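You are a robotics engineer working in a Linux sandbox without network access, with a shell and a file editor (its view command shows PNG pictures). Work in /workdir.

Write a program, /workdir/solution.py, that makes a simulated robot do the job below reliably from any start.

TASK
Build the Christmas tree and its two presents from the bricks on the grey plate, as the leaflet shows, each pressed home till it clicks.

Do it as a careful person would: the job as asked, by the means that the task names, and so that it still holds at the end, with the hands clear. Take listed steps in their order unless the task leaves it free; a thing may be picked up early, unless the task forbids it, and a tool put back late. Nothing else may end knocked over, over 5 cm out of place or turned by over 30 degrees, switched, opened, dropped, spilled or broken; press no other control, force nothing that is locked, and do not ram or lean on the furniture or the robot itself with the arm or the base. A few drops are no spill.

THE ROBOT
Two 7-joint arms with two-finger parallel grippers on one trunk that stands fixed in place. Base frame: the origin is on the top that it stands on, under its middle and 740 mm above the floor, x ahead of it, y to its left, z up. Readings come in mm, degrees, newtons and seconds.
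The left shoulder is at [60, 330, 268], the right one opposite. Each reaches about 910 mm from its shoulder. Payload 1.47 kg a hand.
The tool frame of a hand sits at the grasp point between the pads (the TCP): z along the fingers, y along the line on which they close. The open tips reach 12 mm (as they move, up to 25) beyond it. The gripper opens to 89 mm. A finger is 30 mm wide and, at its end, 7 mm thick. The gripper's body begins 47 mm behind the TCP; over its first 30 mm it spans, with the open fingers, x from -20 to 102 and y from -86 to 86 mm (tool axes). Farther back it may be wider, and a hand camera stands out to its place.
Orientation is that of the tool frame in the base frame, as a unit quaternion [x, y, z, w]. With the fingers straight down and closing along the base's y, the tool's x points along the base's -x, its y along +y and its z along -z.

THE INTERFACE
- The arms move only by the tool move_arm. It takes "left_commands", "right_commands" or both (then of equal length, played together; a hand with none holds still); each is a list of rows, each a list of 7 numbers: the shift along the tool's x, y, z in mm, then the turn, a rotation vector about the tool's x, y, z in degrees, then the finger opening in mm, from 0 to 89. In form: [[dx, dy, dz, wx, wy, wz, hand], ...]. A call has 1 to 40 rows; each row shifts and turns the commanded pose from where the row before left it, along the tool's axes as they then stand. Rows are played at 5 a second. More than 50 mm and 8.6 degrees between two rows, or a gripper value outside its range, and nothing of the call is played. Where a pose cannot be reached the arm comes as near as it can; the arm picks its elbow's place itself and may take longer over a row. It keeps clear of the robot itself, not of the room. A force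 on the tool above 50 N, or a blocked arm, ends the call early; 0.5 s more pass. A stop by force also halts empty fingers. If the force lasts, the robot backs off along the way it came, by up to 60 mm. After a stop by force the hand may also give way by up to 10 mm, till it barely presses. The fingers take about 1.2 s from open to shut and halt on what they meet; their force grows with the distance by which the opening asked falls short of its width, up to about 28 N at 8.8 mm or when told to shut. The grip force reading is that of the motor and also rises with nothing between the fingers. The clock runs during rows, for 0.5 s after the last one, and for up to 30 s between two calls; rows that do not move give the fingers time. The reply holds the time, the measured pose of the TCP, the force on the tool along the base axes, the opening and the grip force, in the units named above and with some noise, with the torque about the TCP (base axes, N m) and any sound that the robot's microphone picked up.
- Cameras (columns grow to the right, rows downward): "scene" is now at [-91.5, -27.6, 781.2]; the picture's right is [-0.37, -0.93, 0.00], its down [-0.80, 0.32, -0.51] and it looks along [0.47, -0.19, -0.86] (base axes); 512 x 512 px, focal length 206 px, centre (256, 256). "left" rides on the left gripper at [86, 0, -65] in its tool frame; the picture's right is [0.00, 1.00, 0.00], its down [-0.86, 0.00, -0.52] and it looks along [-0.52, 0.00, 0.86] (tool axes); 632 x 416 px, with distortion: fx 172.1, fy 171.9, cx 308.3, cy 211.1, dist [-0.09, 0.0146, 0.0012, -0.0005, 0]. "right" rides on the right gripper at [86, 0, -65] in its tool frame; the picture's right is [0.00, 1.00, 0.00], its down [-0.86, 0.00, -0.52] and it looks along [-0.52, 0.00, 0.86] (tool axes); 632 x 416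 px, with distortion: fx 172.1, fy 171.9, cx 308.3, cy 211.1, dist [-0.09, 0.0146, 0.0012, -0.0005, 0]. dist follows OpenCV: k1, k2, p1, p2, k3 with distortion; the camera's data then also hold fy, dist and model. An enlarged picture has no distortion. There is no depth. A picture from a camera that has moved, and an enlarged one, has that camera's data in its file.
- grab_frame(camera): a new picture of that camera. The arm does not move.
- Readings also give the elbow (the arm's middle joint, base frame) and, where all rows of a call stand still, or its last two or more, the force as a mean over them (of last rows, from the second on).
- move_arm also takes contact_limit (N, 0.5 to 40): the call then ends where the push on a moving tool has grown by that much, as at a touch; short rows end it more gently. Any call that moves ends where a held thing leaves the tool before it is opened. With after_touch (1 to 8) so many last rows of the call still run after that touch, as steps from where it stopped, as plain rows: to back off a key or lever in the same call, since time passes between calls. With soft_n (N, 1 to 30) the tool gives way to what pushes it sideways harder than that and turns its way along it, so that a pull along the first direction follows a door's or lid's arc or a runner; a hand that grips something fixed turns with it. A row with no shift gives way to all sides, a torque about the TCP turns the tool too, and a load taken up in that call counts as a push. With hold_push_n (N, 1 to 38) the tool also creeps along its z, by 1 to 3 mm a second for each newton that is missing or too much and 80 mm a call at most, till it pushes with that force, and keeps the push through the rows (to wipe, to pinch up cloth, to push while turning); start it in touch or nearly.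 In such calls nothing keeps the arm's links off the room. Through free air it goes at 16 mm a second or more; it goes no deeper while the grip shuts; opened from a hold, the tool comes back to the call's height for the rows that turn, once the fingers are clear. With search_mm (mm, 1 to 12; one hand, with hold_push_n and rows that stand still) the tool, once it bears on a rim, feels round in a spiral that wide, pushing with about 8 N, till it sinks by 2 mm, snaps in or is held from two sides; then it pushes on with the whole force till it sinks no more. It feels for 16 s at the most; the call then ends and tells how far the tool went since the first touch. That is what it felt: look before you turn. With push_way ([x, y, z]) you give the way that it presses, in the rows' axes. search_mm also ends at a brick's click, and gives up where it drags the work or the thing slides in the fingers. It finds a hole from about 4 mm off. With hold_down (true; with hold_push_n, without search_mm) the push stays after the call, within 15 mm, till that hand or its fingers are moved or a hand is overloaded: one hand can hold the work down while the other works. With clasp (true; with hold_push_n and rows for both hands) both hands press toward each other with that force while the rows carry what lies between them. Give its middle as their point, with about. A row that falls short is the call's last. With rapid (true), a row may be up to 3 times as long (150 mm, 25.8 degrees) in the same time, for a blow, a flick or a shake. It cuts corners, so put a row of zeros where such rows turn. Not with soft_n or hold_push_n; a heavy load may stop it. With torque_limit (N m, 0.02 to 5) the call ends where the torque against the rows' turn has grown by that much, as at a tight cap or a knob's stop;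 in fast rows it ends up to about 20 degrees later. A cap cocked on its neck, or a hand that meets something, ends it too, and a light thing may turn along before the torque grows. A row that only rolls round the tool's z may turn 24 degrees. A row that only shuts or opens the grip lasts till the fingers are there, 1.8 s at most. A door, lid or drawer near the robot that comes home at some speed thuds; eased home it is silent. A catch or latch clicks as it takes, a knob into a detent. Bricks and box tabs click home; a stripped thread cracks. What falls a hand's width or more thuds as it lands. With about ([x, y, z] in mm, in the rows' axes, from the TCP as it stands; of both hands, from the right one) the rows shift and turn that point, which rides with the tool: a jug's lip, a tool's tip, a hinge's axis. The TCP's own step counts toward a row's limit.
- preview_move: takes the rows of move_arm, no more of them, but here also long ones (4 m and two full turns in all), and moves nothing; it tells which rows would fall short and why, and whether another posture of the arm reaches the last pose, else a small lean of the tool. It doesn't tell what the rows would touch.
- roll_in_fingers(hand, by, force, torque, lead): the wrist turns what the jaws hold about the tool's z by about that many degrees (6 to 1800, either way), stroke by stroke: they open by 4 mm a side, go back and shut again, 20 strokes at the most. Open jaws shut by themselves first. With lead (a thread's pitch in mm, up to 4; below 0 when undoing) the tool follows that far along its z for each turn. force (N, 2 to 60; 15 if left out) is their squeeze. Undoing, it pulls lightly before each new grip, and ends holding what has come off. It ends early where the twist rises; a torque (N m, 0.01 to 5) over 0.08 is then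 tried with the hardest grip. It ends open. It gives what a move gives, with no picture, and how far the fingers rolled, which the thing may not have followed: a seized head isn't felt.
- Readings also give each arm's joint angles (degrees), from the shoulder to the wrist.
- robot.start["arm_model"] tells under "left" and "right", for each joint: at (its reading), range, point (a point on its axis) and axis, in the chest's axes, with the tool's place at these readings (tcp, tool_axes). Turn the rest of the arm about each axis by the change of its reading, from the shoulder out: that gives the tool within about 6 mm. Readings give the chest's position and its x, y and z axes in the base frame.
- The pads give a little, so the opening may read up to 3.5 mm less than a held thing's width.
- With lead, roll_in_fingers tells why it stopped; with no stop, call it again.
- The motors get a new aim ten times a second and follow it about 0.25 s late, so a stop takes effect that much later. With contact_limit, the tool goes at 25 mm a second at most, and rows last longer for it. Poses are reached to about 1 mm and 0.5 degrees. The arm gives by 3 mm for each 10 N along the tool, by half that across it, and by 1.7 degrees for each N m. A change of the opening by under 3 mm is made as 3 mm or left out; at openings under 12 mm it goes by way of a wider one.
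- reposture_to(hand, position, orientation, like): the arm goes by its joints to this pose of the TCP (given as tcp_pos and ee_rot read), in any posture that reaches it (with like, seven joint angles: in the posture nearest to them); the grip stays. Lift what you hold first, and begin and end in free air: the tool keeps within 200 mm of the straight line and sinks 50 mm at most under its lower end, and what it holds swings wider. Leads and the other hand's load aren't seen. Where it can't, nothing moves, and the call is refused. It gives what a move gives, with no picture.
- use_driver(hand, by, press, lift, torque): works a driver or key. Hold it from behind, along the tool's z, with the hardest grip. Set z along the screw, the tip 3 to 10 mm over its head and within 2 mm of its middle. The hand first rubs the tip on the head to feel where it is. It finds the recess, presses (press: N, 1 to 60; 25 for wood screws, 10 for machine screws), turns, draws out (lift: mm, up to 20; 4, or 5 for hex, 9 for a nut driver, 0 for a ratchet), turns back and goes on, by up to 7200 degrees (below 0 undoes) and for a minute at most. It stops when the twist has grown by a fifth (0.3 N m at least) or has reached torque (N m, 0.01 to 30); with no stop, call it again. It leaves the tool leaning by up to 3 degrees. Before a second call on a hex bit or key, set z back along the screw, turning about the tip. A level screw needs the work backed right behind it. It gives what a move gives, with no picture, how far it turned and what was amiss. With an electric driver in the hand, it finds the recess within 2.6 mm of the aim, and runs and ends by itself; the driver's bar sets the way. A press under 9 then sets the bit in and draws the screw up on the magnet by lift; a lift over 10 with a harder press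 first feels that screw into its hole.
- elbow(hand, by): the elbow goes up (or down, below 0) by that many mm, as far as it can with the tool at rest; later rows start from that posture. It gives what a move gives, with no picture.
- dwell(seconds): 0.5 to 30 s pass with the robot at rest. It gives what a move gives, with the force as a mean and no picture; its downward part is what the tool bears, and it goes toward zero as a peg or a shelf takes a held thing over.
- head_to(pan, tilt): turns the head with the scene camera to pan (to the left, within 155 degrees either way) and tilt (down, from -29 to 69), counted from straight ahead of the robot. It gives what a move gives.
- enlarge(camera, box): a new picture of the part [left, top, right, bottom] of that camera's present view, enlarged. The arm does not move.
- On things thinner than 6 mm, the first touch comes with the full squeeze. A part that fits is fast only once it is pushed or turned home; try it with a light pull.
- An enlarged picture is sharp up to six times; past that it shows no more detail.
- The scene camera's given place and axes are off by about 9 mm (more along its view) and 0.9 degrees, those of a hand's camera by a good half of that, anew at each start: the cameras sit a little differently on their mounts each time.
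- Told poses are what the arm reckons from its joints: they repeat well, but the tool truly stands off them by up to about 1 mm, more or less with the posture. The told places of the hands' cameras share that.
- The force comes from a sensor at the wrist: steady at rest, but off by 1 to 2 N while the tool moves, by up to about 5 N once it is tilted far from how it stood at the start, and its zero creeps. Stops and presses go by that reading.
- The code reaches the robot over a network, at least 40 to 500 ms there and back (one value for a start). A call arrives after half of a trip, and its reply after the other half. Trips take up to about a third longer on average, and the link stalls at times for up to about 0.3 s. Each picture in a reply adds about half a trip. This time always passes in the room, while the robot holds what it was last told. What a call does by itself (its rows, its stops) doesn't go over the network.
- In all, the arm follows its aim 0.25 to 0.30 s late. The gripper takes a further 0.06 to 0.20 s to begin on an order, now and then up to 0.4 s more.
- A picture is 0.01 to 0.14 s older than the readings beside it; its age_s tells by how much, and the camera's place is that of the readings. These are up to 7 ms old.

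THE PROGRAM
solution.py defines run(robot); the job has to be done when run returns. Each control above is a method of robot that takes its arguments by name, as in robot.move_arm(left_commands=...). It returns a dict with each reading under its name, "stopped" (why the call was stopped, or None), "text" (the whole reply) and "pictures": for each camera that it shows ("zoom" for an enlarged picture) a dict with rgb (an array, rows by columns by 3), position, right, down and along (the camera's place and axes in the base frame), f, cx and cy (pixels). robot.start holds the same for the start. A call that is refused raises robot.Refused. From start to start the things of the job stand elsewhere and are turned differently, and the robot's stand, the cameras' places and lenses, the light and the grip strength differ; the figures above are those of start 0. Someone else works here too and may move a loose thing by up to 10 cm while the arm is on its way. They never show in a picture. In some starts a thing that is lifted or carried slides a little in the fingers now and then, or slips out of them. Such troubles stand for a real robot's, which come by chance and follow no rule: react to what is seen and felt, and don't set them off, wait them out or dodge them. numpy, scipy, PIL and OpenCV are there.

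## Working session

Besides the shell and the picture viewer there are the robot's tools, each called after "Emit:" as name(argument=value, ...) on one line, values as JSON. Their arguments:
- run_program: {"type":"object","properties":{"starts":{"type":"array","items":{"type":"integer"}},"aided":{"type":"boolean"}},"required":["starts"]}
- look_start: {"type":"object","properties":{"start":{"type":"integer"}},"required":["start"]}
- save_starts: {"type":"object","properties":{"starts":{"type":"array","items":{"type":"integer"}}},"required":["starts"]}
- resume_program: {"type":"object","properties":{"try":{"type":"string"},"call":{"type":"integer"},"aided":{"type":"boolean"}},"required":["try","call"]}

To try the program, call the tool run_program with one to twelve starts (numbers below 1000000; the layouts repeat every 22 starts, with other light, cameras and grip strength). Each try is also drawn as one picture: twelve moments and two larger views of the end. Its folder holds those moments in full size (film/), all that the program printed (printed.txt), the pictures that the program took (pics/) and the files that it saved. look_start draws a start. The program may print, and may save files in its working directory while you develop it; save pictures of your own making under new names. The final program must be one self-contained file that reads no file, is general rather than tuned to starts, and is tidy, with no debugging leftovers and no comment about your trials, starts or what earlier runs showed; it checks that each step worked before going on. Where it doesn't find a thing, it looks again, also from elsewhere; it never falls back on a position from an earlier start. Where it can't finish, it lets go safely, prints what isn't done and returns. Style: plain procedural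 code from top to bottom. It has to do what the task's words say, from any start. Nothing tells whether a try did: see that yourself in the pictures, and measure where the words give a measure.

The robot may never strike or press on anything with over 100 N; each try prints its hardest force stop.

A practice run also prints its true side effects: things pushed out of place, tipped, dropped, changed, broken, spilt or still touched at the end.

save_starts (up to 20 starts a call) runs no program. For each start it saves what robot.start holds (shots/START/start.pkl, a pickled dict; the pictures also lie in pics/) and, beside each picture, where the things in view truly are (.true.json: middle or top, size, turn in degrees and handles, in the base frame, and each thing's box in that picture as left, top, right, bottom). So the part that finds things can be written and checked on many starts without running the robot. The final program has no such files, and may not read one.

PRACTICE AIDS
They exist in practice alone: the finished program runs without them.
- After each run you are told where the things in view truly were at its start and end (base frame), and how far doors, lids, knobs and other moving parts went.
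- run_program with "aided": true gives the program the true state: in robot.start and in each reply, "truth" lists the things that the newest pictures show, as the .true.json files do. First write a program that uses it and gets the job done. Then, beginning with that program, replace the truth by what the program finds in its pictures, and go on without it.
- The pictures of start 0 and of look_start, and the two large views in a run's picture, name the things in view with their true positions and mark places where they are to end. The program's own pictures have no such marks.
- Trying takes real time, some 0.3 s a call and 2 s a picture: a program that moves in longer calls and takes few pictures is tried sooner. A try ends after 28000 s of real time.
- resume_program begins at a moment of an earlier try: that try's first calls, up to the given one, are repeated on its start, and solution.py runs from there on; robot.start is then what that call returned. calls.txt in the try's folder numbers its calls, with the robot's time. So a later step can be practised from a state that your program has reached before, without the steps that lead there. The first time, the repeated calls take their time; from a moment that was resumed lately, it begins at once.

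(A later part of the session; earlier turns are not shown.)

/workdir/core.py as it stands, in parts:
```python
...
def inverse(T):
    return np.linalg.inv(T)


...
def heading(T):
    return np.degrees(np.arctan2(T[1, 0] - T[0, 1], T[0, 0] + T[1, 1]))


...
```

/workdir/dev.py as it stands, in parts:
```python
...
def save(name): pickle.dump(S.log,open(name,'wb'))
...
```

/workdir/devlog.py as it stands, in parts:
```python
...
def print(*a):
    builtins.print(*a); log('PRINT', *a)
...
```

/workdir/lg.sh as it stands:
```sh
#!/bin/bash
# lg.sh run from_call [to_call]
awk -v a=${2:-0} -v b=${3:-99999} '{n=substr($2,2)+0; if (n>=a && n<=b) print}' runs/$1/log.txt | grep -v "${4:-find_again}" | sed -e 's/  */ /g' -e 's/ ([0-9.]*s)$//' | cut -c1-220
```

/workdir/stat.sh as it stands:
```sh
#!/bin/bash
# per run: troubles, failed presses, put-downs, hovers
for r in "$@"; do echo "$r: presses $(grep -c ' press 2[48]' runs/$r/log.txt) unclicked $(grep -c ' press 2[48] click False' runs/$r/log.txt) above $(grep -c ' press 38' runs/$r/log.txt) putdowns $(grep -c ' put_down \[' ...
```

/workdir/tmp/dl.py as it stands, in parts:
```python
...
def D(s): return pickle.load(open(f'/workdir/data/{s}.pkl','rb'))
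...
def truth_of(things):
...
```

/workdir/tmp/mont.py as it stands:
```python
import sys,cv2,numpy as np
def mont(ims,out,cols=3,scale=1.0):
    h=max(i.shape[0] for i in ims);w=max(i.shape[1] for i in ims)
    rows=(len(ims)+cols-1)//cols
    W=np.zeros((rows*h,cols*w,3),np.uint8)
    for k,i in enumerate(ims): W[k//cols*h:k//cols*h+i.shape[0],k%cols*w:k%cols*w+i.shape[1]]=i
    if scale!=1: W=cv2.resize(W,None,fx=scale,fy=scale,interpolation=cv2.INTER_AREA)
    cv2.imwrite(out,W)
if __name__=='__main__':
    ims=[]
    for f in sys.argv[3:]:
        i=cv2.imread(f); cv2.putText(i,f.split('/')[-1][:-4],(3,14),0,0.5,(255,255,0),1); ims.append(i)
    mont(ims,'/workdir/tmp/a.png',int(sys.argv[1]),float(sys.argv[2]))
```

Emit:
run_program(starts=[3,8,9,12,13,14,16,19])

```text
start 3: the program ran to its end; ended at 519 s after 366 calls; force stops 0; side effects: none; picture: runs/024_start3/film.png
truly, at the start (base frame, mm): grey base plate middle [511.0, 85.0, 15.0], turned 92.0 degrees; red two-by-four brick middle [463.0, -293.0, 12.0], turned -160.0 degrees; green two-by-six brick middle [570.0, 255.0, 22.0], turned 93.0 degrees; orange two-by-two brick middle [508.0, -160.0, 22.0], turned 25.0 degrees; green two-by-two sloped brick middle [522.0, -34.0, 22.0], turned 70.0 degrees; green two-by-two sloped brick middle [447.0, -135.0, 22.0], turned -85.0 degrees; green two-by-four brick middle [664.0, 236.0, 19.0], turned -163.0 degrees; green two-by-two sloped brick middle [498.0, 218.0, 22.0], turned 90.0 degrees; green two-by-two sloped brick middle [432.0, 213.0, 22.0], turned -86.0 degrees; green two-by-two brick middle [457.0, -227.0, 22.0], turned -163.0 degrees; yellow round brick middle [533.0, -296.0, 12.0], turned -55.0 degrees; blue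 two-by-two brick middle [523.0, 385.0, 22.0], turned 52.0 degrees; red two-by-two brick middle [594.0, -103.0, 22.0], turned 42.0 degrees; brick board middle [511.0, 83.0, 5.0], turned 92.0 degrees; brick tree leaflet middle [199.0, -5.0, 133.0], turned 80.0 degrees
truly, at the end (base frame, mm): grey base plate middle [513.0, 83.0, 15.0], turned 92.0 degrees; red two-by-four brick middle [497.0, 83.0, 28.0], turned -88.0 degrees; green two-by-six brick middle [497.0, 83.0, 47.0], turned 92.0 degrees; orange two-by-two brick middle [497.0, 83.0, 67.0], turned 91.0 degrees; green two-by-two sloped brick middle [496.0, 115.0, 67.0], turned 91.0 degrees; green two-by-two sloped brick middle [497.0, 67.0, 105.0], turned -89.0 degrees; green two-by-four brick middle [497.0, 83.0, 86.0], turned 91.0 degrees; green two-by-two sloped brick middle [498.0, 51.0, 67.0], turned -88.0 degrees; green two-by-two sloped brick middle [497.0, 99.0, 105.0], turned 92.0 degrees; green two-by-two brick middle [497.0, 83.0, 124.0], turned -178.0 degrees; yellow round brick middle [497.0, 83.0, 143.0], turned 2.0 degrees; blue two-by-two brick middle [546.0, 36.0, 28.0], turned 2.0 degrees; red two-by-two brick middle [543.0, 132.0, 28.0], turned 2.0 degrees

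start 8: the program ran to its end; ended at 445 s after 360 calls; force stops 0; side effects: none; picture: runs/024_start8/film.png
truly, at the start (base frame, mm): grey base plate middle [516.0, 204.0, 15.0], turned 180.0 degrees; red two-by-four brick middle [903.0, 224.0, 12.0], turned -140.0 degrees; green two-by-six brick middle [334.0, 322.0, 22.0], turned 4.0 degrees; orange two-by-two brick middle [667.0, 47.0, 18.0], turned -129.0 degrees; green two-by-two sloped brick middle [622.0, 287.0, 22.0], turned 43.0 degrees; green two-by-two sloped brick middle [733.0, 131.0, 22.0], turned 2.0 degrees; green two-by-four brick middle [239.0, 365.0, 16.0], turned -5.0 degrees; green two-by-two sloped brick middle [383.0, 196.0, 22.0], turned 177.0 degrees; green two-by-two sloped brick middle [386.0, 129.0, 22.0], turned 2.0 degrees; green two-by-two brick middle [771.0, 291.0, 22.0], turned -102.0 degrees; yellow round brick middle [798.0, 167.0, 22.0], turned -58.0 degrees; blue two-by-two brick middle [235.0, 300.0, 22.0], turned -38.0 degrees; red two-by-two brick middle [710.0, 271.0, 22.0], turned 32.0 degrees; brick tree leaflet middle [483.0, -103.0, 133.0], turned -179.0 degrees; brick board middle [518.0, 203.0, 5.0], turned 180.0 degrees
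truly, at the end (base frame, mm): grey base plate middle [520.0, 199.0, 15.0], turned -179.0 degrees; red two-by-four brick middle [520.0, 183.0, 28.0], turned -179.0 degrees; green two-by-six brick middle [520.0, 183.0, 47.0], turned 1.0 degrees; orange two-by-two brick middle [520.0, 183.0, 67.0], turned -89.0 degrees; green two-by-two sloped brick middle [552.0, 183.0, 66.0], turned 1.0 degrees; green two-by-two sloped brick middle [536.0, 183.0, 105.0], turned 0.0 degrees; green two-by-four brick middle [520.0, 183.0, 86.0], turned 1.0 degrees; green two-by-two sloped brick middle [488.0, 183.0, 67.0], turned -179.0 degrees; green two-by-two sloped brick middle [504.0, 183.0, 105.0], turned -179.0 degrees; green two-by-two brick middle [520.0, 183.0, 124.0], turned -89.0 degrees; yellow round brick middle [520.0, 183.0, 143.0], turned -89.0 degrees; blue two-by-two brick middle [568.0, 231.0, 28.0], turned 0.0 degrees; red two-by-two brick middle [472.0, 230.0, 28.0], turned 91.0 degrees

start 9: the program ran to its end; ended at 463 s after 359 calls; force stops 0; side effects: none; picture: runs/024_start9/film.png
truly, at the start (base frame, mm): grey base plate middle [418.0, -310.0, 15.0], turned -60.0 degrees; red two-by-four brick middle [170.0, -174.0, 22.0], turned 73.0 degrees; green two-by-six brick middle [639.0, -356.0, 20.0], turned -164.0 degrees; orange two-by-two brick middle [333.0, -135.0, 22.0], turned 176.0 degrees; green two-by-two sloped brick middle [347.0, -181.0, 22.0], turned 86.0 degrees; green two-by-two sloped brick middle [265.0, -133.0, 22.0], turned -178.0 degrees; green two-by-four brick middle [778.0, -178.0, 22.0], turned 49.0 degrees; green two-by-two sloped brick middle [615.0, -198.0, 22.0], turned -3.0 degrees; green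 two-by-two sloped brick middle [613.0, -131.0, 22.0], turned -178.0 degrees; green two-by-two brick middle [104.0, -195.0, 12.0], turned 50.0 degrees; yellow round brick middle [186.0, -285.0, 22.0], turned -170.0 degrees; blue two-by-two brick middle [784.0, -322.0, 22.0], turned -93.0 degrees; red two-by-two brick middle [287.0, -264.0, 22.0], turned 41.0 degrees; brick tree leaflet middle [381.0, 100.0, 133.0], turned 7.0 degrees; brick board middle [480.0, -205.0, 5.0], turned 0.0 degrees
truly, at the end (base frame, mm): grey base plate middle [418.0, -308.0, 15.0], turned -60.0 degrees; red two-by-four brick middle [404.0, -316.0, 28.0], turned -60.0 degrees; green two-by-six brick middle [404.0, -316.0, 47.0], turned -60.0 degrees; orange two-by-two brick middle [404.0, -316.0, 67.0], turned -150.0 degrees; green two-by-two sloped brick middle [388.0, -288.0, 67.0], turned 120.0 degrees; green two-by-two sloped brick middle [397.0, -302.0, 105.0], turned 120.0 degrees; green two-by-four brick middle [405.0, -316.0, 86.0], turned 120.0 degrees; green two-by-two sloped brick middle [421.0, -344.0, 67.0], turned -60.0 degrees; green two-by-two sloped brick middle [413.0, -330.0, 105.0], turned -60.0 degrees; green two-by-two brick middle [405.0, -316.0, 124.0], turned 30.0 degrees; yellow round brick middle [405.0, -316.0, 143.0], turned -150.0 degrees; blue two-by-two brick middle [470.0, -334.0, 28.0], turned 120.0 degrees; red two-by-two brick middle [422.0, -251.0, 28.0], turned 30.0 degrees

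start 12: the program ran to its end; ended at 509 s after 349 calls; force stops 0; side effects: none; picture: runs/024_start12/film.png
truly, at the start (base frame, mm): grey base plate middle [435.0, -219.0, 15.0], turned 174.0 degrees; red two-by-four brick middle [505.0, -429.0, 22.0], turned 18.0 degrees; green two-by-six brick middle [625.0, 127.0, 22.0], turned -92.0 degrees; orange two-by-two brick middle [628.0, -303.0, 22.0], turned 0.0 degrees; green two-by-two sloped brick middle [559.0, -133.0, 22.0], turned 68.0 degrees; green two-by-two sloped brick middle [433.0, -335.0, 22.0], turned -88.0 degrees; green two-by-four brick middle [503.0, 174.0, 22.0], turned 161.0 degrees; green two-by-two sloped brick middle [498.0, 15.0, 22.0], turned 87.0 degrees; green two-by-two sloped brick middle [431.0, 13.0, 22.0], turned -88.0 degrees; green two-by-two brick middle [582.0, -425.0, 22.0], turned 51.0 degrees; yellow round brick middle [588.0, -487.0, 12.0], turned 176.0 degrees; blue two-by-two brick middle [596.0, 47.0, 22.0], turned 9.0 degrees; red two-by-two brick middle [561.0, -240.0, 22.0], turned 72.0 degrees; brick board middle [505.0, -120.0, 5.0], turned 90.0 degrees; brick tree leaflet middle [196.0, -23.0, 133.0], turned 92.0 degrees
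truly, at the end (base frame, mm): grey base plate middle [438.0, -219.0, 15.0], turned 174.0 degrees; red two-by-four brick middle [437.0, -235.0, 28.0], turned -6.0 degrees; green two-by-six brick middle [437.0, -235.0, 47.0], turned 174.0 degrees; orange two-by-two brick middle [437.0, -235.0, 67.0], turned -6.0 degrees; green two-by-two sloped brick middle [469.0, -239.0, 67.0], turned -6.0 degrees; green two-by-two sloped brick middle [405.0, -232.0, 67.0], turned 174.0 degrees; green two-by-four brick middle [437.0, -235.0, 86.0], turned 174.0 degrees; green two-by-two sloped brick middle [453.0, -237.0, 105.0], turned -6.0 degrees; green two-by-two sloped brick middle [421.0, -234.0, 105.0], turned 174.0 degrees; green two-by-two brick middle [437.0, -235.0, 124.0], turned 84.0 degrees; yellow round brick middle [437.0, -235.0, 143.0], turned 174.0 degrees; blue two-by-two brick middle [489.0, -193.0, 28.0], turned -6.0 degrees; red two-by-two brick middle [394.0, -183.0, 28.0], turned 174.0 degrees

start 13: the program ran to its end; ended at 553 s after 373 calls; force stops 0; side effects: none; picture: runs/024_start13/film.png
truly, at the start (base frame, mm): grey base plate middle [587.0, 123.0, 15.0], turned -95.0 degrees; red two-by-four brick middle [780.0, 321.0, 22.0], turned 40.0 degrees; green two-by-six brick middle [337.0, 253.0, 22.0], turned -175.0 degrees; orange two-by-two brick middle [682.0, 147.0, 22.0], turned -87.0 degrees; green two-by-two sloped brick middle [677.0, 237.0, 22.0], turned -179.0 degrees; green two-by-two sloped brick middle [731.0, 145.0, 22.0], turned 7.0 degrees; green two-by-four brick middle [312.0, 343.0, 18.0], turned 164.0 degrees; green two-by-two sloped brick middle [376.0, 183.0, 22.0], turned -178.0 degrees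; green two-by-two sloped brick middle [384.0, 117.0, 22.0], turned 6.0 degrees; green two-by-two brick middle [903.0, 206.0, 12.0], turned 21.0 degrees; yellow round brick middle [895.0, 288.0, 12.0], turned 29.0 degrees; blue two-by-two brick middle [235.0, 306.0, 22.0], turned 24.0 degrees; red two-by-two brick middle [620.0, 239.0, 22.0], turned -18.0 degrees; brick tree leaflet middle [487.0, -105.0, 133.0], turned 180.0 degrees; brick board middle [511.0, 201.0, 5.0], turned -176.0 degrees
truly, at the end (base frame, mm): grey base plate middle [586.0, 124.0, 15.0], turned -95.0 degrees; red two-by-four brick middle [602.0, 122.0, 28.0], turned 85.0 degrees; green two-by-six brick middle [602.0, 122.0, 47.0], turned -95.0 degrees; orange two-by-two brick middle [602.0, 122.0, 67.0], turned -95.0 degrees; green two-by-two sloped brick middle [599.0, 90.0, 67.0], turned -96.0 degrees; green two-by-two sloped brick middle [605.0, 154.0, 67.0], turned 84.0 degrees; green two-by-four brick middle [602.0, 122.0, 86.0], turned 85.0 degrees; green two-by-two sloped brick middle [603.0, 138.0, 105.0], turned 85.0 degrees; green two-by-two sloped brick middle [600.0, 106.0, 105.0], turned -95.0 degrees; green two-by-two brick middle [602.0, 122.0, 124.0], turned 85.0 degrees; yellow round brick middle [602.0, 122.0, 143.0], turned 85.0 degrees; blue two-by-two brick middle [558.0, 174.0, 28.0], turned 84.0 degrees; red two-by-two brick middle [550.0, 79.0, 28.0], turned 85.0 degrees

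start 14: the program ran to its end; ended at 518 s after 386 calls; force stops 0; side effects: none; picture: runs/024_start14/film.png
truly, at the start (base frame, mm): grey base plate middle [506.0, 82.0, 15.0], turned 90.0 degrees; red two-by-four brick middle [566.0, -290.0, 12.0], turned -75.0 degrees; green two-by-six brick middle [661.0, 309.0, 19.0], turned 66.0 degrees; orange two-by-two brick middle [467.0, -69.0, 22.0], turned -119.0 degrees; green two-by-two sloped brick middle [588.0, -57.0, 22.0], turned 64.0 degrees; green two-by-two sloped brick middle [632.0, -146.0, 22.0], turned -46.0 degrees; green two-by-four brick middle [445.0, 367.0, 22.0], turned 178.0 degrees; green two-by-two sloped brick middle [498.0, 215.0, 22.0], turned 87.0 degrees; green two-by-two sloped brick middle [431.0, 213.0, 22.0], turned -88.0 degrees; green two-by-two brick middle [472.0, -206.0, 22.0], turned -1.0 degrees; yellow round brick middle [504.0, -291.0, 12.0], turned -14.0 degrees; blue two-by-two brick middle [572.0, 349.0, 22.0], turned -87.0 degrees; red two-by-two brick middle [531.0, -14.0, 22.0], turned 94.0 degrees; brick board middle [505.0, 80.0, 5.0], turned 90.0 degrees; brick tree leaflet middle [182.0, -13.0, 133.0], turned 91.0 degrees
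truly, at the end (base frame, mm): grey base plate middle [509.0, 78.0, 15.0], turned 89.0 degrees; red two-by-four brick middle [493.0, 78.0, 28.0], turned -91.0 degrees; green two-by-six brick middle [493.0, 78.0, 47.0], turned 89.0 degrees; orange two-by-two brick middle [493.0, 78.0, 67.0], turned -91.0 degrees; green two-by-two sloped brick middle [493.0, 94.0, 105.0], turned 89.0 degrees; green two-by-two sloped brick middle [493.0, 62.0, 105.0], turned -91.0 degrees; green two-by-four brick middle [493.0, 78.0, 86.0], turned 89.0 degrees; green two-by-two sloped brick middle [493.0, 110.0, 67.0], turned 89.0 degrees; green two-by-two sloped brick middle [492.0, 46.0, 67.0], turned -91.0 degrees; green two-by-two brick middle [493.0, 78.0, 124.0], turned -1.0 degrees; yellow round brick middle [493.0, 78.0, 143.0], turned 89.0 degrees; blue two-by-two brick middle [540.0, 30.0, 28.0], turned -91.0 degrees; red two-by-two brick middle [542.0, 126.0, 28.0], turned 179.0 degrees

start 16: the program ran to its end; ended at 509 s after 365 calls; force stops 0; side effects: none; picture: runs/024_start16/film.png
truly, at the start (base frame, mm): grey base plate middle [506.0, 82.0, 15.0], turned 90.0 degrees; red two-by-four brick middle [514.0, -237.0, 22.0], turned -91.0 degrees; green two-by-six brick middle [634.0, 261.0, 22.0], turned 103.0 degrees; orange two-by-two brick middle [461.0, -105.0, 22.0], turned -30.0 degrees; green two-by-two sloped brick middle [548.0, -22.0, 22.0], turned -16.0 degrees; green two-by-two sloped brick middle [625.0, -147.0, 22.0], turned 55.0 degrees; green two-by-four brick middle [660.0, 364.0, 19.0], turned -142.0 degrees; green two-by-two sloped brick middle [498.0, 215.0, 22.0], turned 87.0 degrees; green two-by-two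 sloped brick middle [431.0, 213.0, 22.0], turned -88.0 degrees; green two-by-two brick middle [619.0, -282.0, 12.0], turned -146.0 degrees; yellow round brick middle [453.0, -225.0, 22.0], turned 27.0 degrees; blue two-by-two brick middle [460.0, 371.0, 22.0], turned -109.0 degrees; red two-by-two brick middle [527.0, -124.0, 22.0], turned -103.0 degrees; brick tree leaflet middle [194.0, -17.0, 133.0], turned 99.0 degrees; brick board middle [505.0, 80.0, 5.0], turned 90.0 degrees
truly, at the end (base frame, mm): grey base plate middle [507.0, 80.0, 15.0], turned 89.0 degrees; red two-by-four brick middle [491.0, 80.0, 28.0], turned -91.0 degrees; green two-by-six brick middle [491.0, 80.0, 47.0], turned 89.0 degrees; orange two-by-two brick middle [491.0, 80.0, 67.0], turned -1.0 degrees; green two-by-two sloped brick middle [491.0, 112.0, 67.0], turned 89.0 degrees; green two-by-two sloped brick middle [491.0, 64.0, 105.0], turned -91.0 degrees; green two-by-four brick middle [491.0, 80.0, 86.0], turned -91.0 degrees; green two-by-two sloped brick middle [490.0, 48.0, 67.0], turned -91.0 degrees; green two-by-two sloped brick middle [491.0, 96.0, 105.0], turned 89.0 degrees; green two-by-two brick middle [491.0, 80.0, 124.0], turned -91.0 degrees; yellow round brick middle [491.0, 80.0, 144.0], turned 89.0 degrees; blue two-by-two brick middle [538.0, 31.0, 28.0], turned 179.0 degrees; red two-by-two brick middle [539.0, 127.0, 28.0], turned 179.0 degrees

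start 19: the program ran to its end; ended at 538 s after 375 calls; force stops 0; side effects: none; picture: runs/024_start19/film.png
truly, at the start (base frame, mm): grey base plate middle [506.0, 82.0, 15.0], turned 90.0 degrees; red two-by-four brick middle [466.0, -205.0, 22.0], turned 14.0 degrees; green two-by-six brick middle [571.0, 249.0, 22.0], turned 91.0 degrees; orange two-by-two brick middle [434.0, -67.0, 22.0], turned -94.0 degrees; green two-by-two sloped brick middle [542.0, -67.0, 22.0], turned -135.0 degrees; green two-by-two sloped brick middle [602.0, -131.0, 22.0], turned 174.0 degrees; green two-by-four brick middle [669.0, 266.0, 12.0], turned 98.0 degrees; green two-by-two sloped brick middle [498.0, 215.0, 22.0], turned 87.0 degrees; green two-by-two sloped brick middle [431.0, 213.0, 22.0], turned -88.0 degrees; green two-by-two brick middle [539.0, -271.0, 16.0], turned 76.0 degrees; yellow round brick middle [396.0, -272.0, 12.0], turned 48.0 degrees; blue two-by-two brick middle [514.0, 368.0, 22.0], turned -105.0 degrees; red two-by-two brick middle [552.0, -141.0, 22.0], turned 5.0 degrees; brick tree leaflet middle [198.0, 16.0, 133.0], turned 82.0 degrees; brick board middle [505.0, 80.0, 5.0], turned 90.0 degrees
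truly, at the end (base frame, mm): grey base plate middle [507.0, 80.0, 15.0], turned 90.0 degrees; red two-by-four brick middle [491.0, 80.0, 28.0], turned 90.0 degrees; green two-by-six brick middle [491.0, 80.0, 47.0], turned 90.0 degrees; orange two-by-two brick middle [491.0, 80.0, 67.0], turned -90.0 degrees; green two-by-two sloped brick middle [491.0, 48.0, 67.0], turned -90.0 degrees; green two-by-two sloped brick middle [491.0, 64.0, 105.0], turned -90.0 degrees; green two-by-four brick middle [491.0, 80.0, 86.0], turned 90.0 degrees; green two-by-two sloped brick middle [491.0, 112.0, 67.0], turned 90.0 degrees; green two-by-two sloped brick middle [492.0, 96.0, 105.0], turned 90.0 degrees; green two-by-two brick middle [492.0, 80.0, 124.0], turned 90.0 degrees; yellow round brick middle [492.0, 80.0, 143.0], turned 90.0 degrees; blue two-by-two brick middle [539.0, 31.0, 28.0], turned -90.0 degrees; red two-by-two brick middle [539.0, 128.0, 28.0], turned -90.0 degrees
```

```bash
cd /workdir && ./stat.sh $(ls runs | grep ^024_) && for r in $(ls runs | grep ^024_); do echo $r $(grep height_over_seat runs/$r/log.txt | awk '{printf "%.1f ", $4}'); done; ls runs/024_start3 | head -8; du -sh runs; df -h . | tail -1
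```

```text
024_start12: presses 13 unclicked 1 above 0 putdowns 0 hover 0 calib 1 done 12 end 504.0
024_start13: presses 12 unclicked 0 above 0 putdowns 3 hover 0 calib 1 done 12 end 547.9
024_start14: presses 13 unclicked 1 above 0 putdowns 2 hover 0 calib 2 done 12 end 514.0
024_start16: presses 13 unclicked 1 above 0 putdowns 1 hover 0 calib 2 done 12 end 505.5
024_start19: presses 13 unclicked 1 above 0 putdowns 2 hover 0 calib 1 done 12 end 534.4
024_start3: presses 13 unclicked 1 above 0 putdowns 2 hover 0 calib 1 done 12 end 514.5
024_start8: presses 13 unclicked 1 above 0 putdowns 2 hover 0 calib 1 done 12 end 440.6
024_start9: presses 12 unclicked 1 above 1 putdowns 2 hover 0 calib 1 done 12 end 457.2
024_start12 0.1 -0.2 0.5 0.8 0.6 -0.6 -0.4 -0.4 -0.8 -0.6 0.4 0.5
024_start13 0.0 -0.2 0.0 -0.2 0.8 -0.1 -0.2 -0.1 -0.4 -0.3 0.1 1.0
024_start14 0.4 0.1 0.1 -0.2 0.2 0.0 0.3 0.1 0.4 0.1 0.6 0.4
024_start16 0.3 -0.1 0.3 -0.0 0.9 0.0 0.1 0.0 -0.1 0.3 0.9 0.4
024_start19 0.1 0.0 -0.1 -0.1 0.2 0.0 0.2 0.2 0.3 -0.3 0.4 0.1
024_start3 0.3 -0.1 -0.0 0.2 0.0 -0.0 0.3 0.1 0.9 -0.1 0.4 0.4
024_start8 0.4 0.1 0.8 0.3 0.6 0.1 0.4 0.3 0.2 0.0 0.5 0.5
024_start9 1.3 0.5 -0.2 0.1 -0.1 0.6 -0.1 -0.2 -0.5 -0.1 -0.1 0.7 1.3
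calls.txt
film
film.png
log.txt
pics
printed.txt
solution.py
v0007.pkl
3.5G	runs
/dev/vda        252G  5.3G   76G   7% /
```

View /workdir/runs/024_start16/film.png

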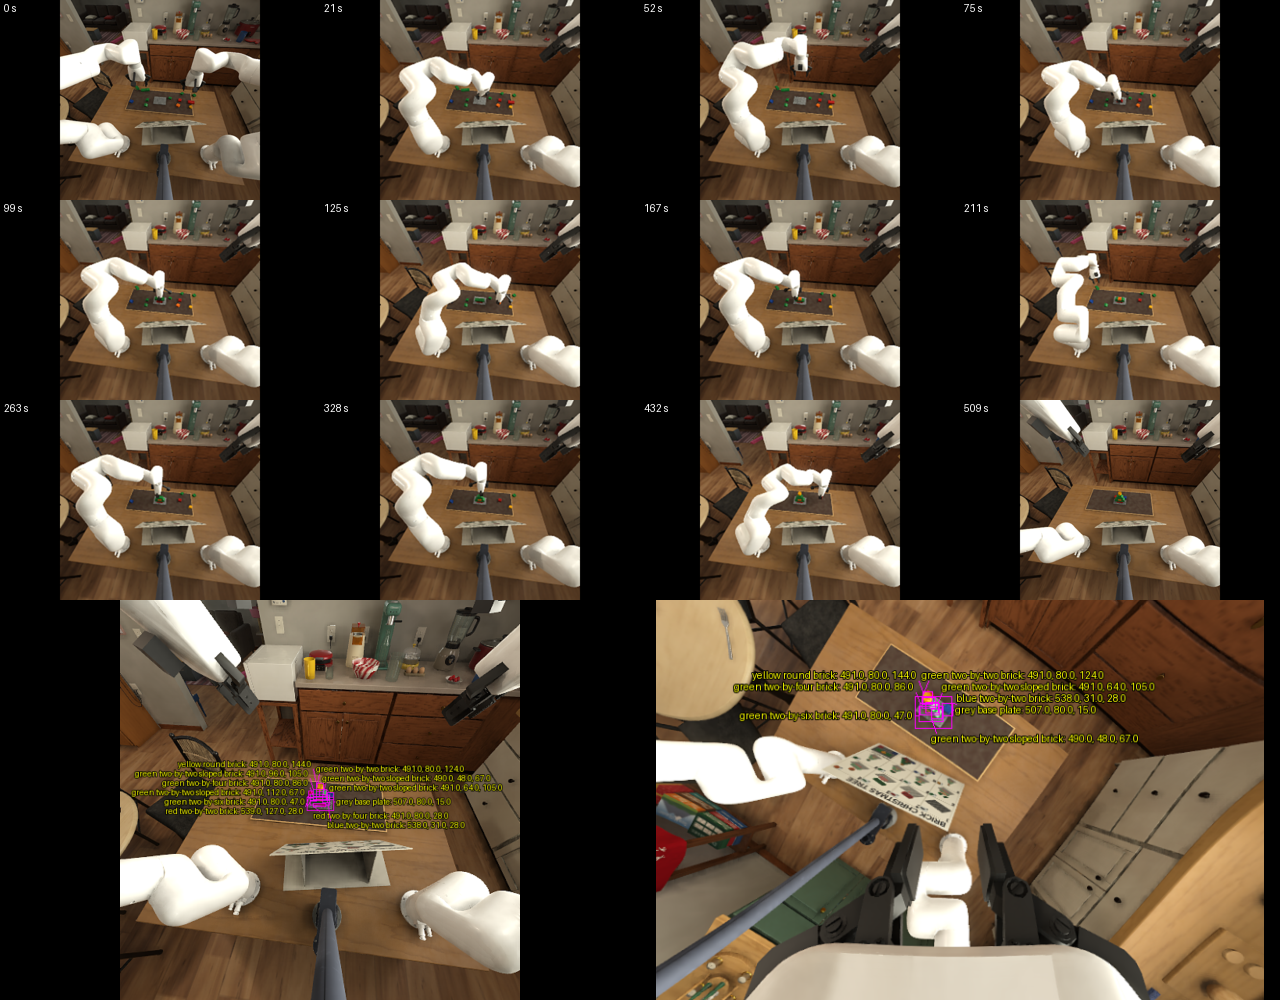

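```bash
cd /workdir && ls runs/024_start9/film; ./lg.sh 024_start9 0 75 'find_again\|identify\|search_build' | cut -c1-200
```

```text
00_0s.png
01_23s.png
02_54s.png
03_77s.png
04_102s.png
05_127s.png
06_160s.png
07_202s.png
08_254s.png
09_301s.png
10_375s.png
11_463s.png
 3.6 #3 find_board_and_leaflet [ 486.7 -212. 0. -0.2 0. ] [380.1 95.7 0. 6.6 0. ]
 30.1 #17 calibrate right [-4.24 4.64 5.78 0.39 -0.32 -0.13] [ 418.3 -310.6 10. 120.1 0.1]
 32.4 #32 survey 12 missing {}
 32.4 #32 survey 12 missing {}
 32.4 #32 plan_pick right red 2x4 [ 171. -175.4 9.5 73.6 0.1] grip [-2.65 0. 37.93 -0. 15. 0. ] gap 47 cost 7.1 q [ 60. -28. -0. 163. -4. 59. -11.]
 57.3 #35 plan_pick right red 2x4 [ 170.8 -173.9 9.9 73.6 0.6] grip [-2.65 0. 37.93 0. 15. -0. ] gap 47 cost 7.1 q [ 61. -27. -0. 163. -5. 59. -10.]
 67.8 #40 look_at_held [-2.44 0.04 38.84 0.29 15.12 -0.01] 0.85 gap 31.6
 70.1 #42 locate_build [ 418.5 -310.9 10.2 120.2 0.2] 0.9
 70.1 #43 sight off [ 0.81 0.95 21.25 0.79 -0.34 -0.09] m [0.86, 0.89] grip [-2.49 0.02 38.84 0.46 14.98 -0.02] plate [ 418.2 -311.2 9.8 120.2 0.2]
 71.7 #45 sight off [ 0.33 -0.43 7.34 -0.06 0.05 0.04] m [0.86, 0.91] grip [-2.23 -0.06 38.6 0.59 15.03 -0.06] plate [ 418.2 -310.6 10. 120.1 0.1]
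 74.5 #47 touch_down True [ -0.13 -0.61 3.14 0.08 0.09 -179.96]
 84.3 #52 press 28 click False grip force 28.0
 84.3 #53 sight off [-0.34 0.01 0.53 0.13 1.23 0.03] m [0.86, 0.91] grip [-2.53 -0.06 38.81 0.64 14.97 -0.15] plate [ 418.8 -310.4 10. 120.2 0.1]
 84.3 #53 press_held False
 86.5 #56 locate_build [ 418.5 -310.5 9.8 120.3 0.1] 0.9
 86.5 #56 height_over_seat 1.3448744854896477 [0.89, 0.89]
 93.9 #60 touch_down True None
 96.1 #62 move_arm {'hold_push_n': 22.8} stopped: None heard: click {} [[-1.1, 1.1, 22.8]]
 99.2 #63 press 38 click True grip force 0.0
 101.7 #65 press_from_above True
 101.7 #66 locate_build [ 418.8 -310.5 10. 120.3 0. ] 0.93
 101.7 #66 height_over_seat 0.4897716568745517 [0.92, 0.92]
 101.7 #66 build_step DONE ('red', '2x4')
 101.7 #66 plan_pick right green 2x6 [ 639.9 -352.8 9.2 16.5 16.8] grip [ -0. 0. 32.65 -0. 0. -180. ] gap 47 cost 0.0 q [-11. 32. 1. 96. 19. 57. 142.]
 105.8 #69 plan_pick right green 2x6 [ 638.9 -353. 8.6 16.6 17.1] grip [ 0. 0. 32.65 -0. 0. -180. ] gap 47 cost 0.0 q [-11. 32. 1. 96. 20. 57. 141.]
 111.5 #74 look_at_held [ 0.2 0.06 32.7 0.14 -0.14 -179.83] 0.87 gap 31.6
```

View /workdir/runs/024_start9/film.png

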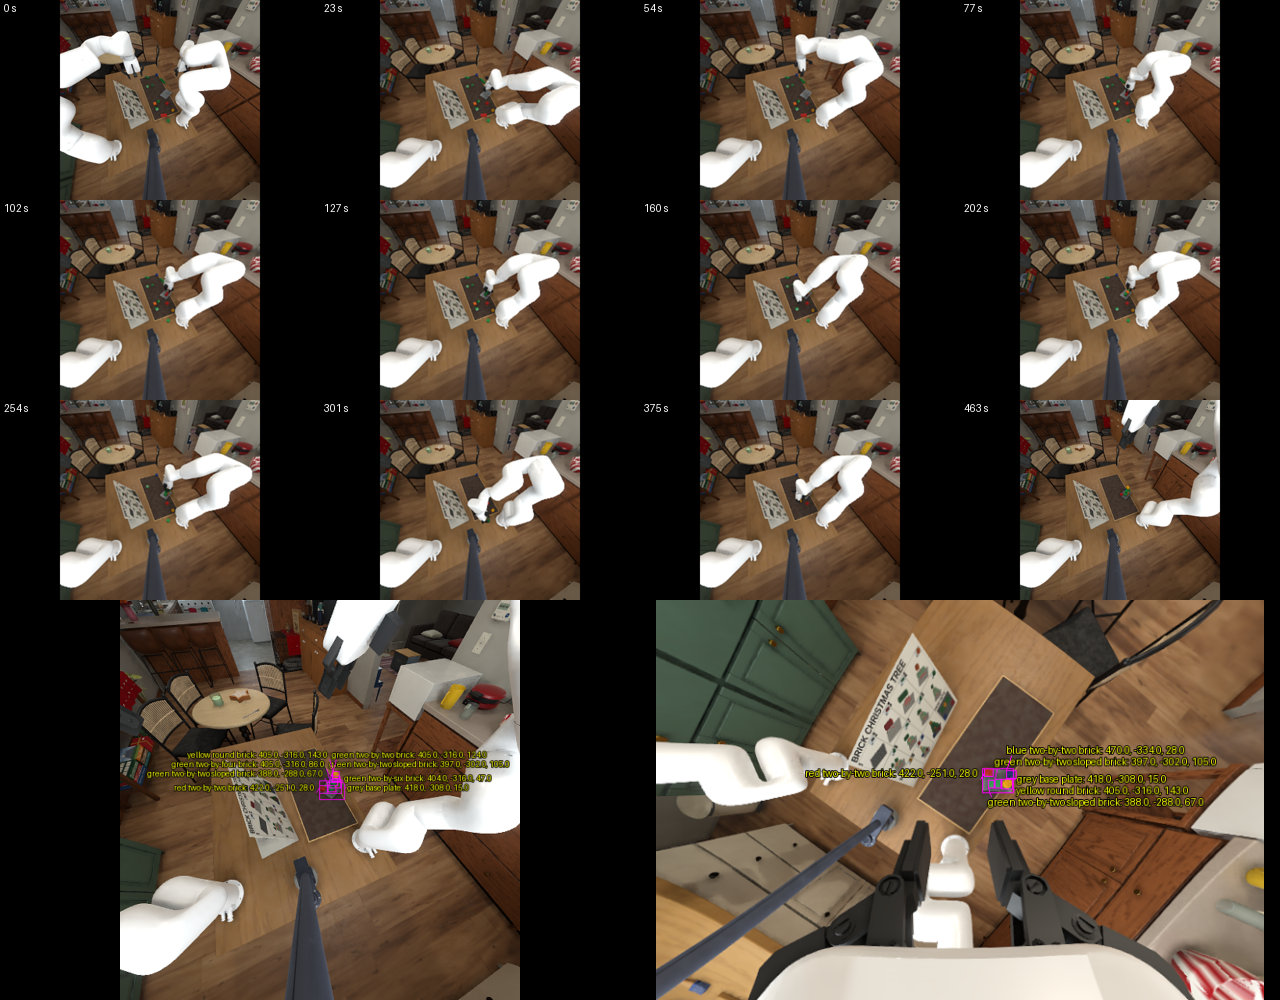

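```bash
cd /workdir && python3 -c "
from PIL import Image
im=Image.open('runs/024_start9/film.png'); print(im.size)
a=im.crop((950,735,1050,825)).resize((700,630),Image.LANCZOS); b=im.crop((285,745,385,835)).resize((700,630),Image.LANCZOS)
o=Image.new('RGB',(1400,630)); o.paste(a,(0,0)); o.paste(b,(700,0)); o.save('tmp/a.png')
import sys; sys.path.insert(0,'tmp')
from dl import *
for s in range(22):
    w=truth_of(D(s)['truth']); print(s, (inverse(w.board)@w.plate)[:2,3].round(), round(heading(inverse(w.board)@w.plate)), round(heading(w.plate)), 'leaflet y', (inverse(w.board)@w.leaflet)[1,3].round())
"; grep -m1 locate_build runs/023_start2/log.txt
```

```text
(1280, 1000)
0 [ 2. -1.] 0 0 leaflet y 309.0
1 [ 1. -1.] -1 0 leaflet y 313.0
2 [ -81. -104.] -156 24 leaflet y 327.0
3 [ 2. -0.] 0 92 leaflet y 315.0
4 [ 2. -1.] 0 0 leaflet y 317.0
5 [ 2. -1.] 0 0 leaflet y 303.0
6 [ 2. -1.] 0 180 leaflet y 308.0
7 [ 2. -1.] 0 0 leaflet y 324.0
8 [ 2. -1.] 0 180 leaflet y 306.0
9 [ -62. -105.] -60 -60 leaflet y 305.0
10 [ 2. -1.] 0 0 leaflet y 317.0
11 [ 2. -1.] 0 0 leaflet y 327.0
12 [-99.  70.] 84 174 leaflet y 309.0
13 [-70.  83.] 81 -95 leaflet y 304.0
14 [ 2. -1.] 0 90 leaflet y 323.0
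15 [ 2. -1.] 0 180 leaflet y 309.0
16 [ 2. -1.] 0 90 leaflet y 311.0
17 [ 2. -1.] 0 0 leaflet y 326.0
18 [ 2. -1.] 0 0 leaflet y 312.0
19 [ 2. -1.] 0 90 leaflet y 307.0
20 [ 2. -1.] 0 180 leaflet y 310.0
21 [ 2. -1.] 0 0 leaflet y 320.0
  84.1 #44 locate_build [601.6 308.8  10.   24.1   0.4] 0.91 (0.1s)
```

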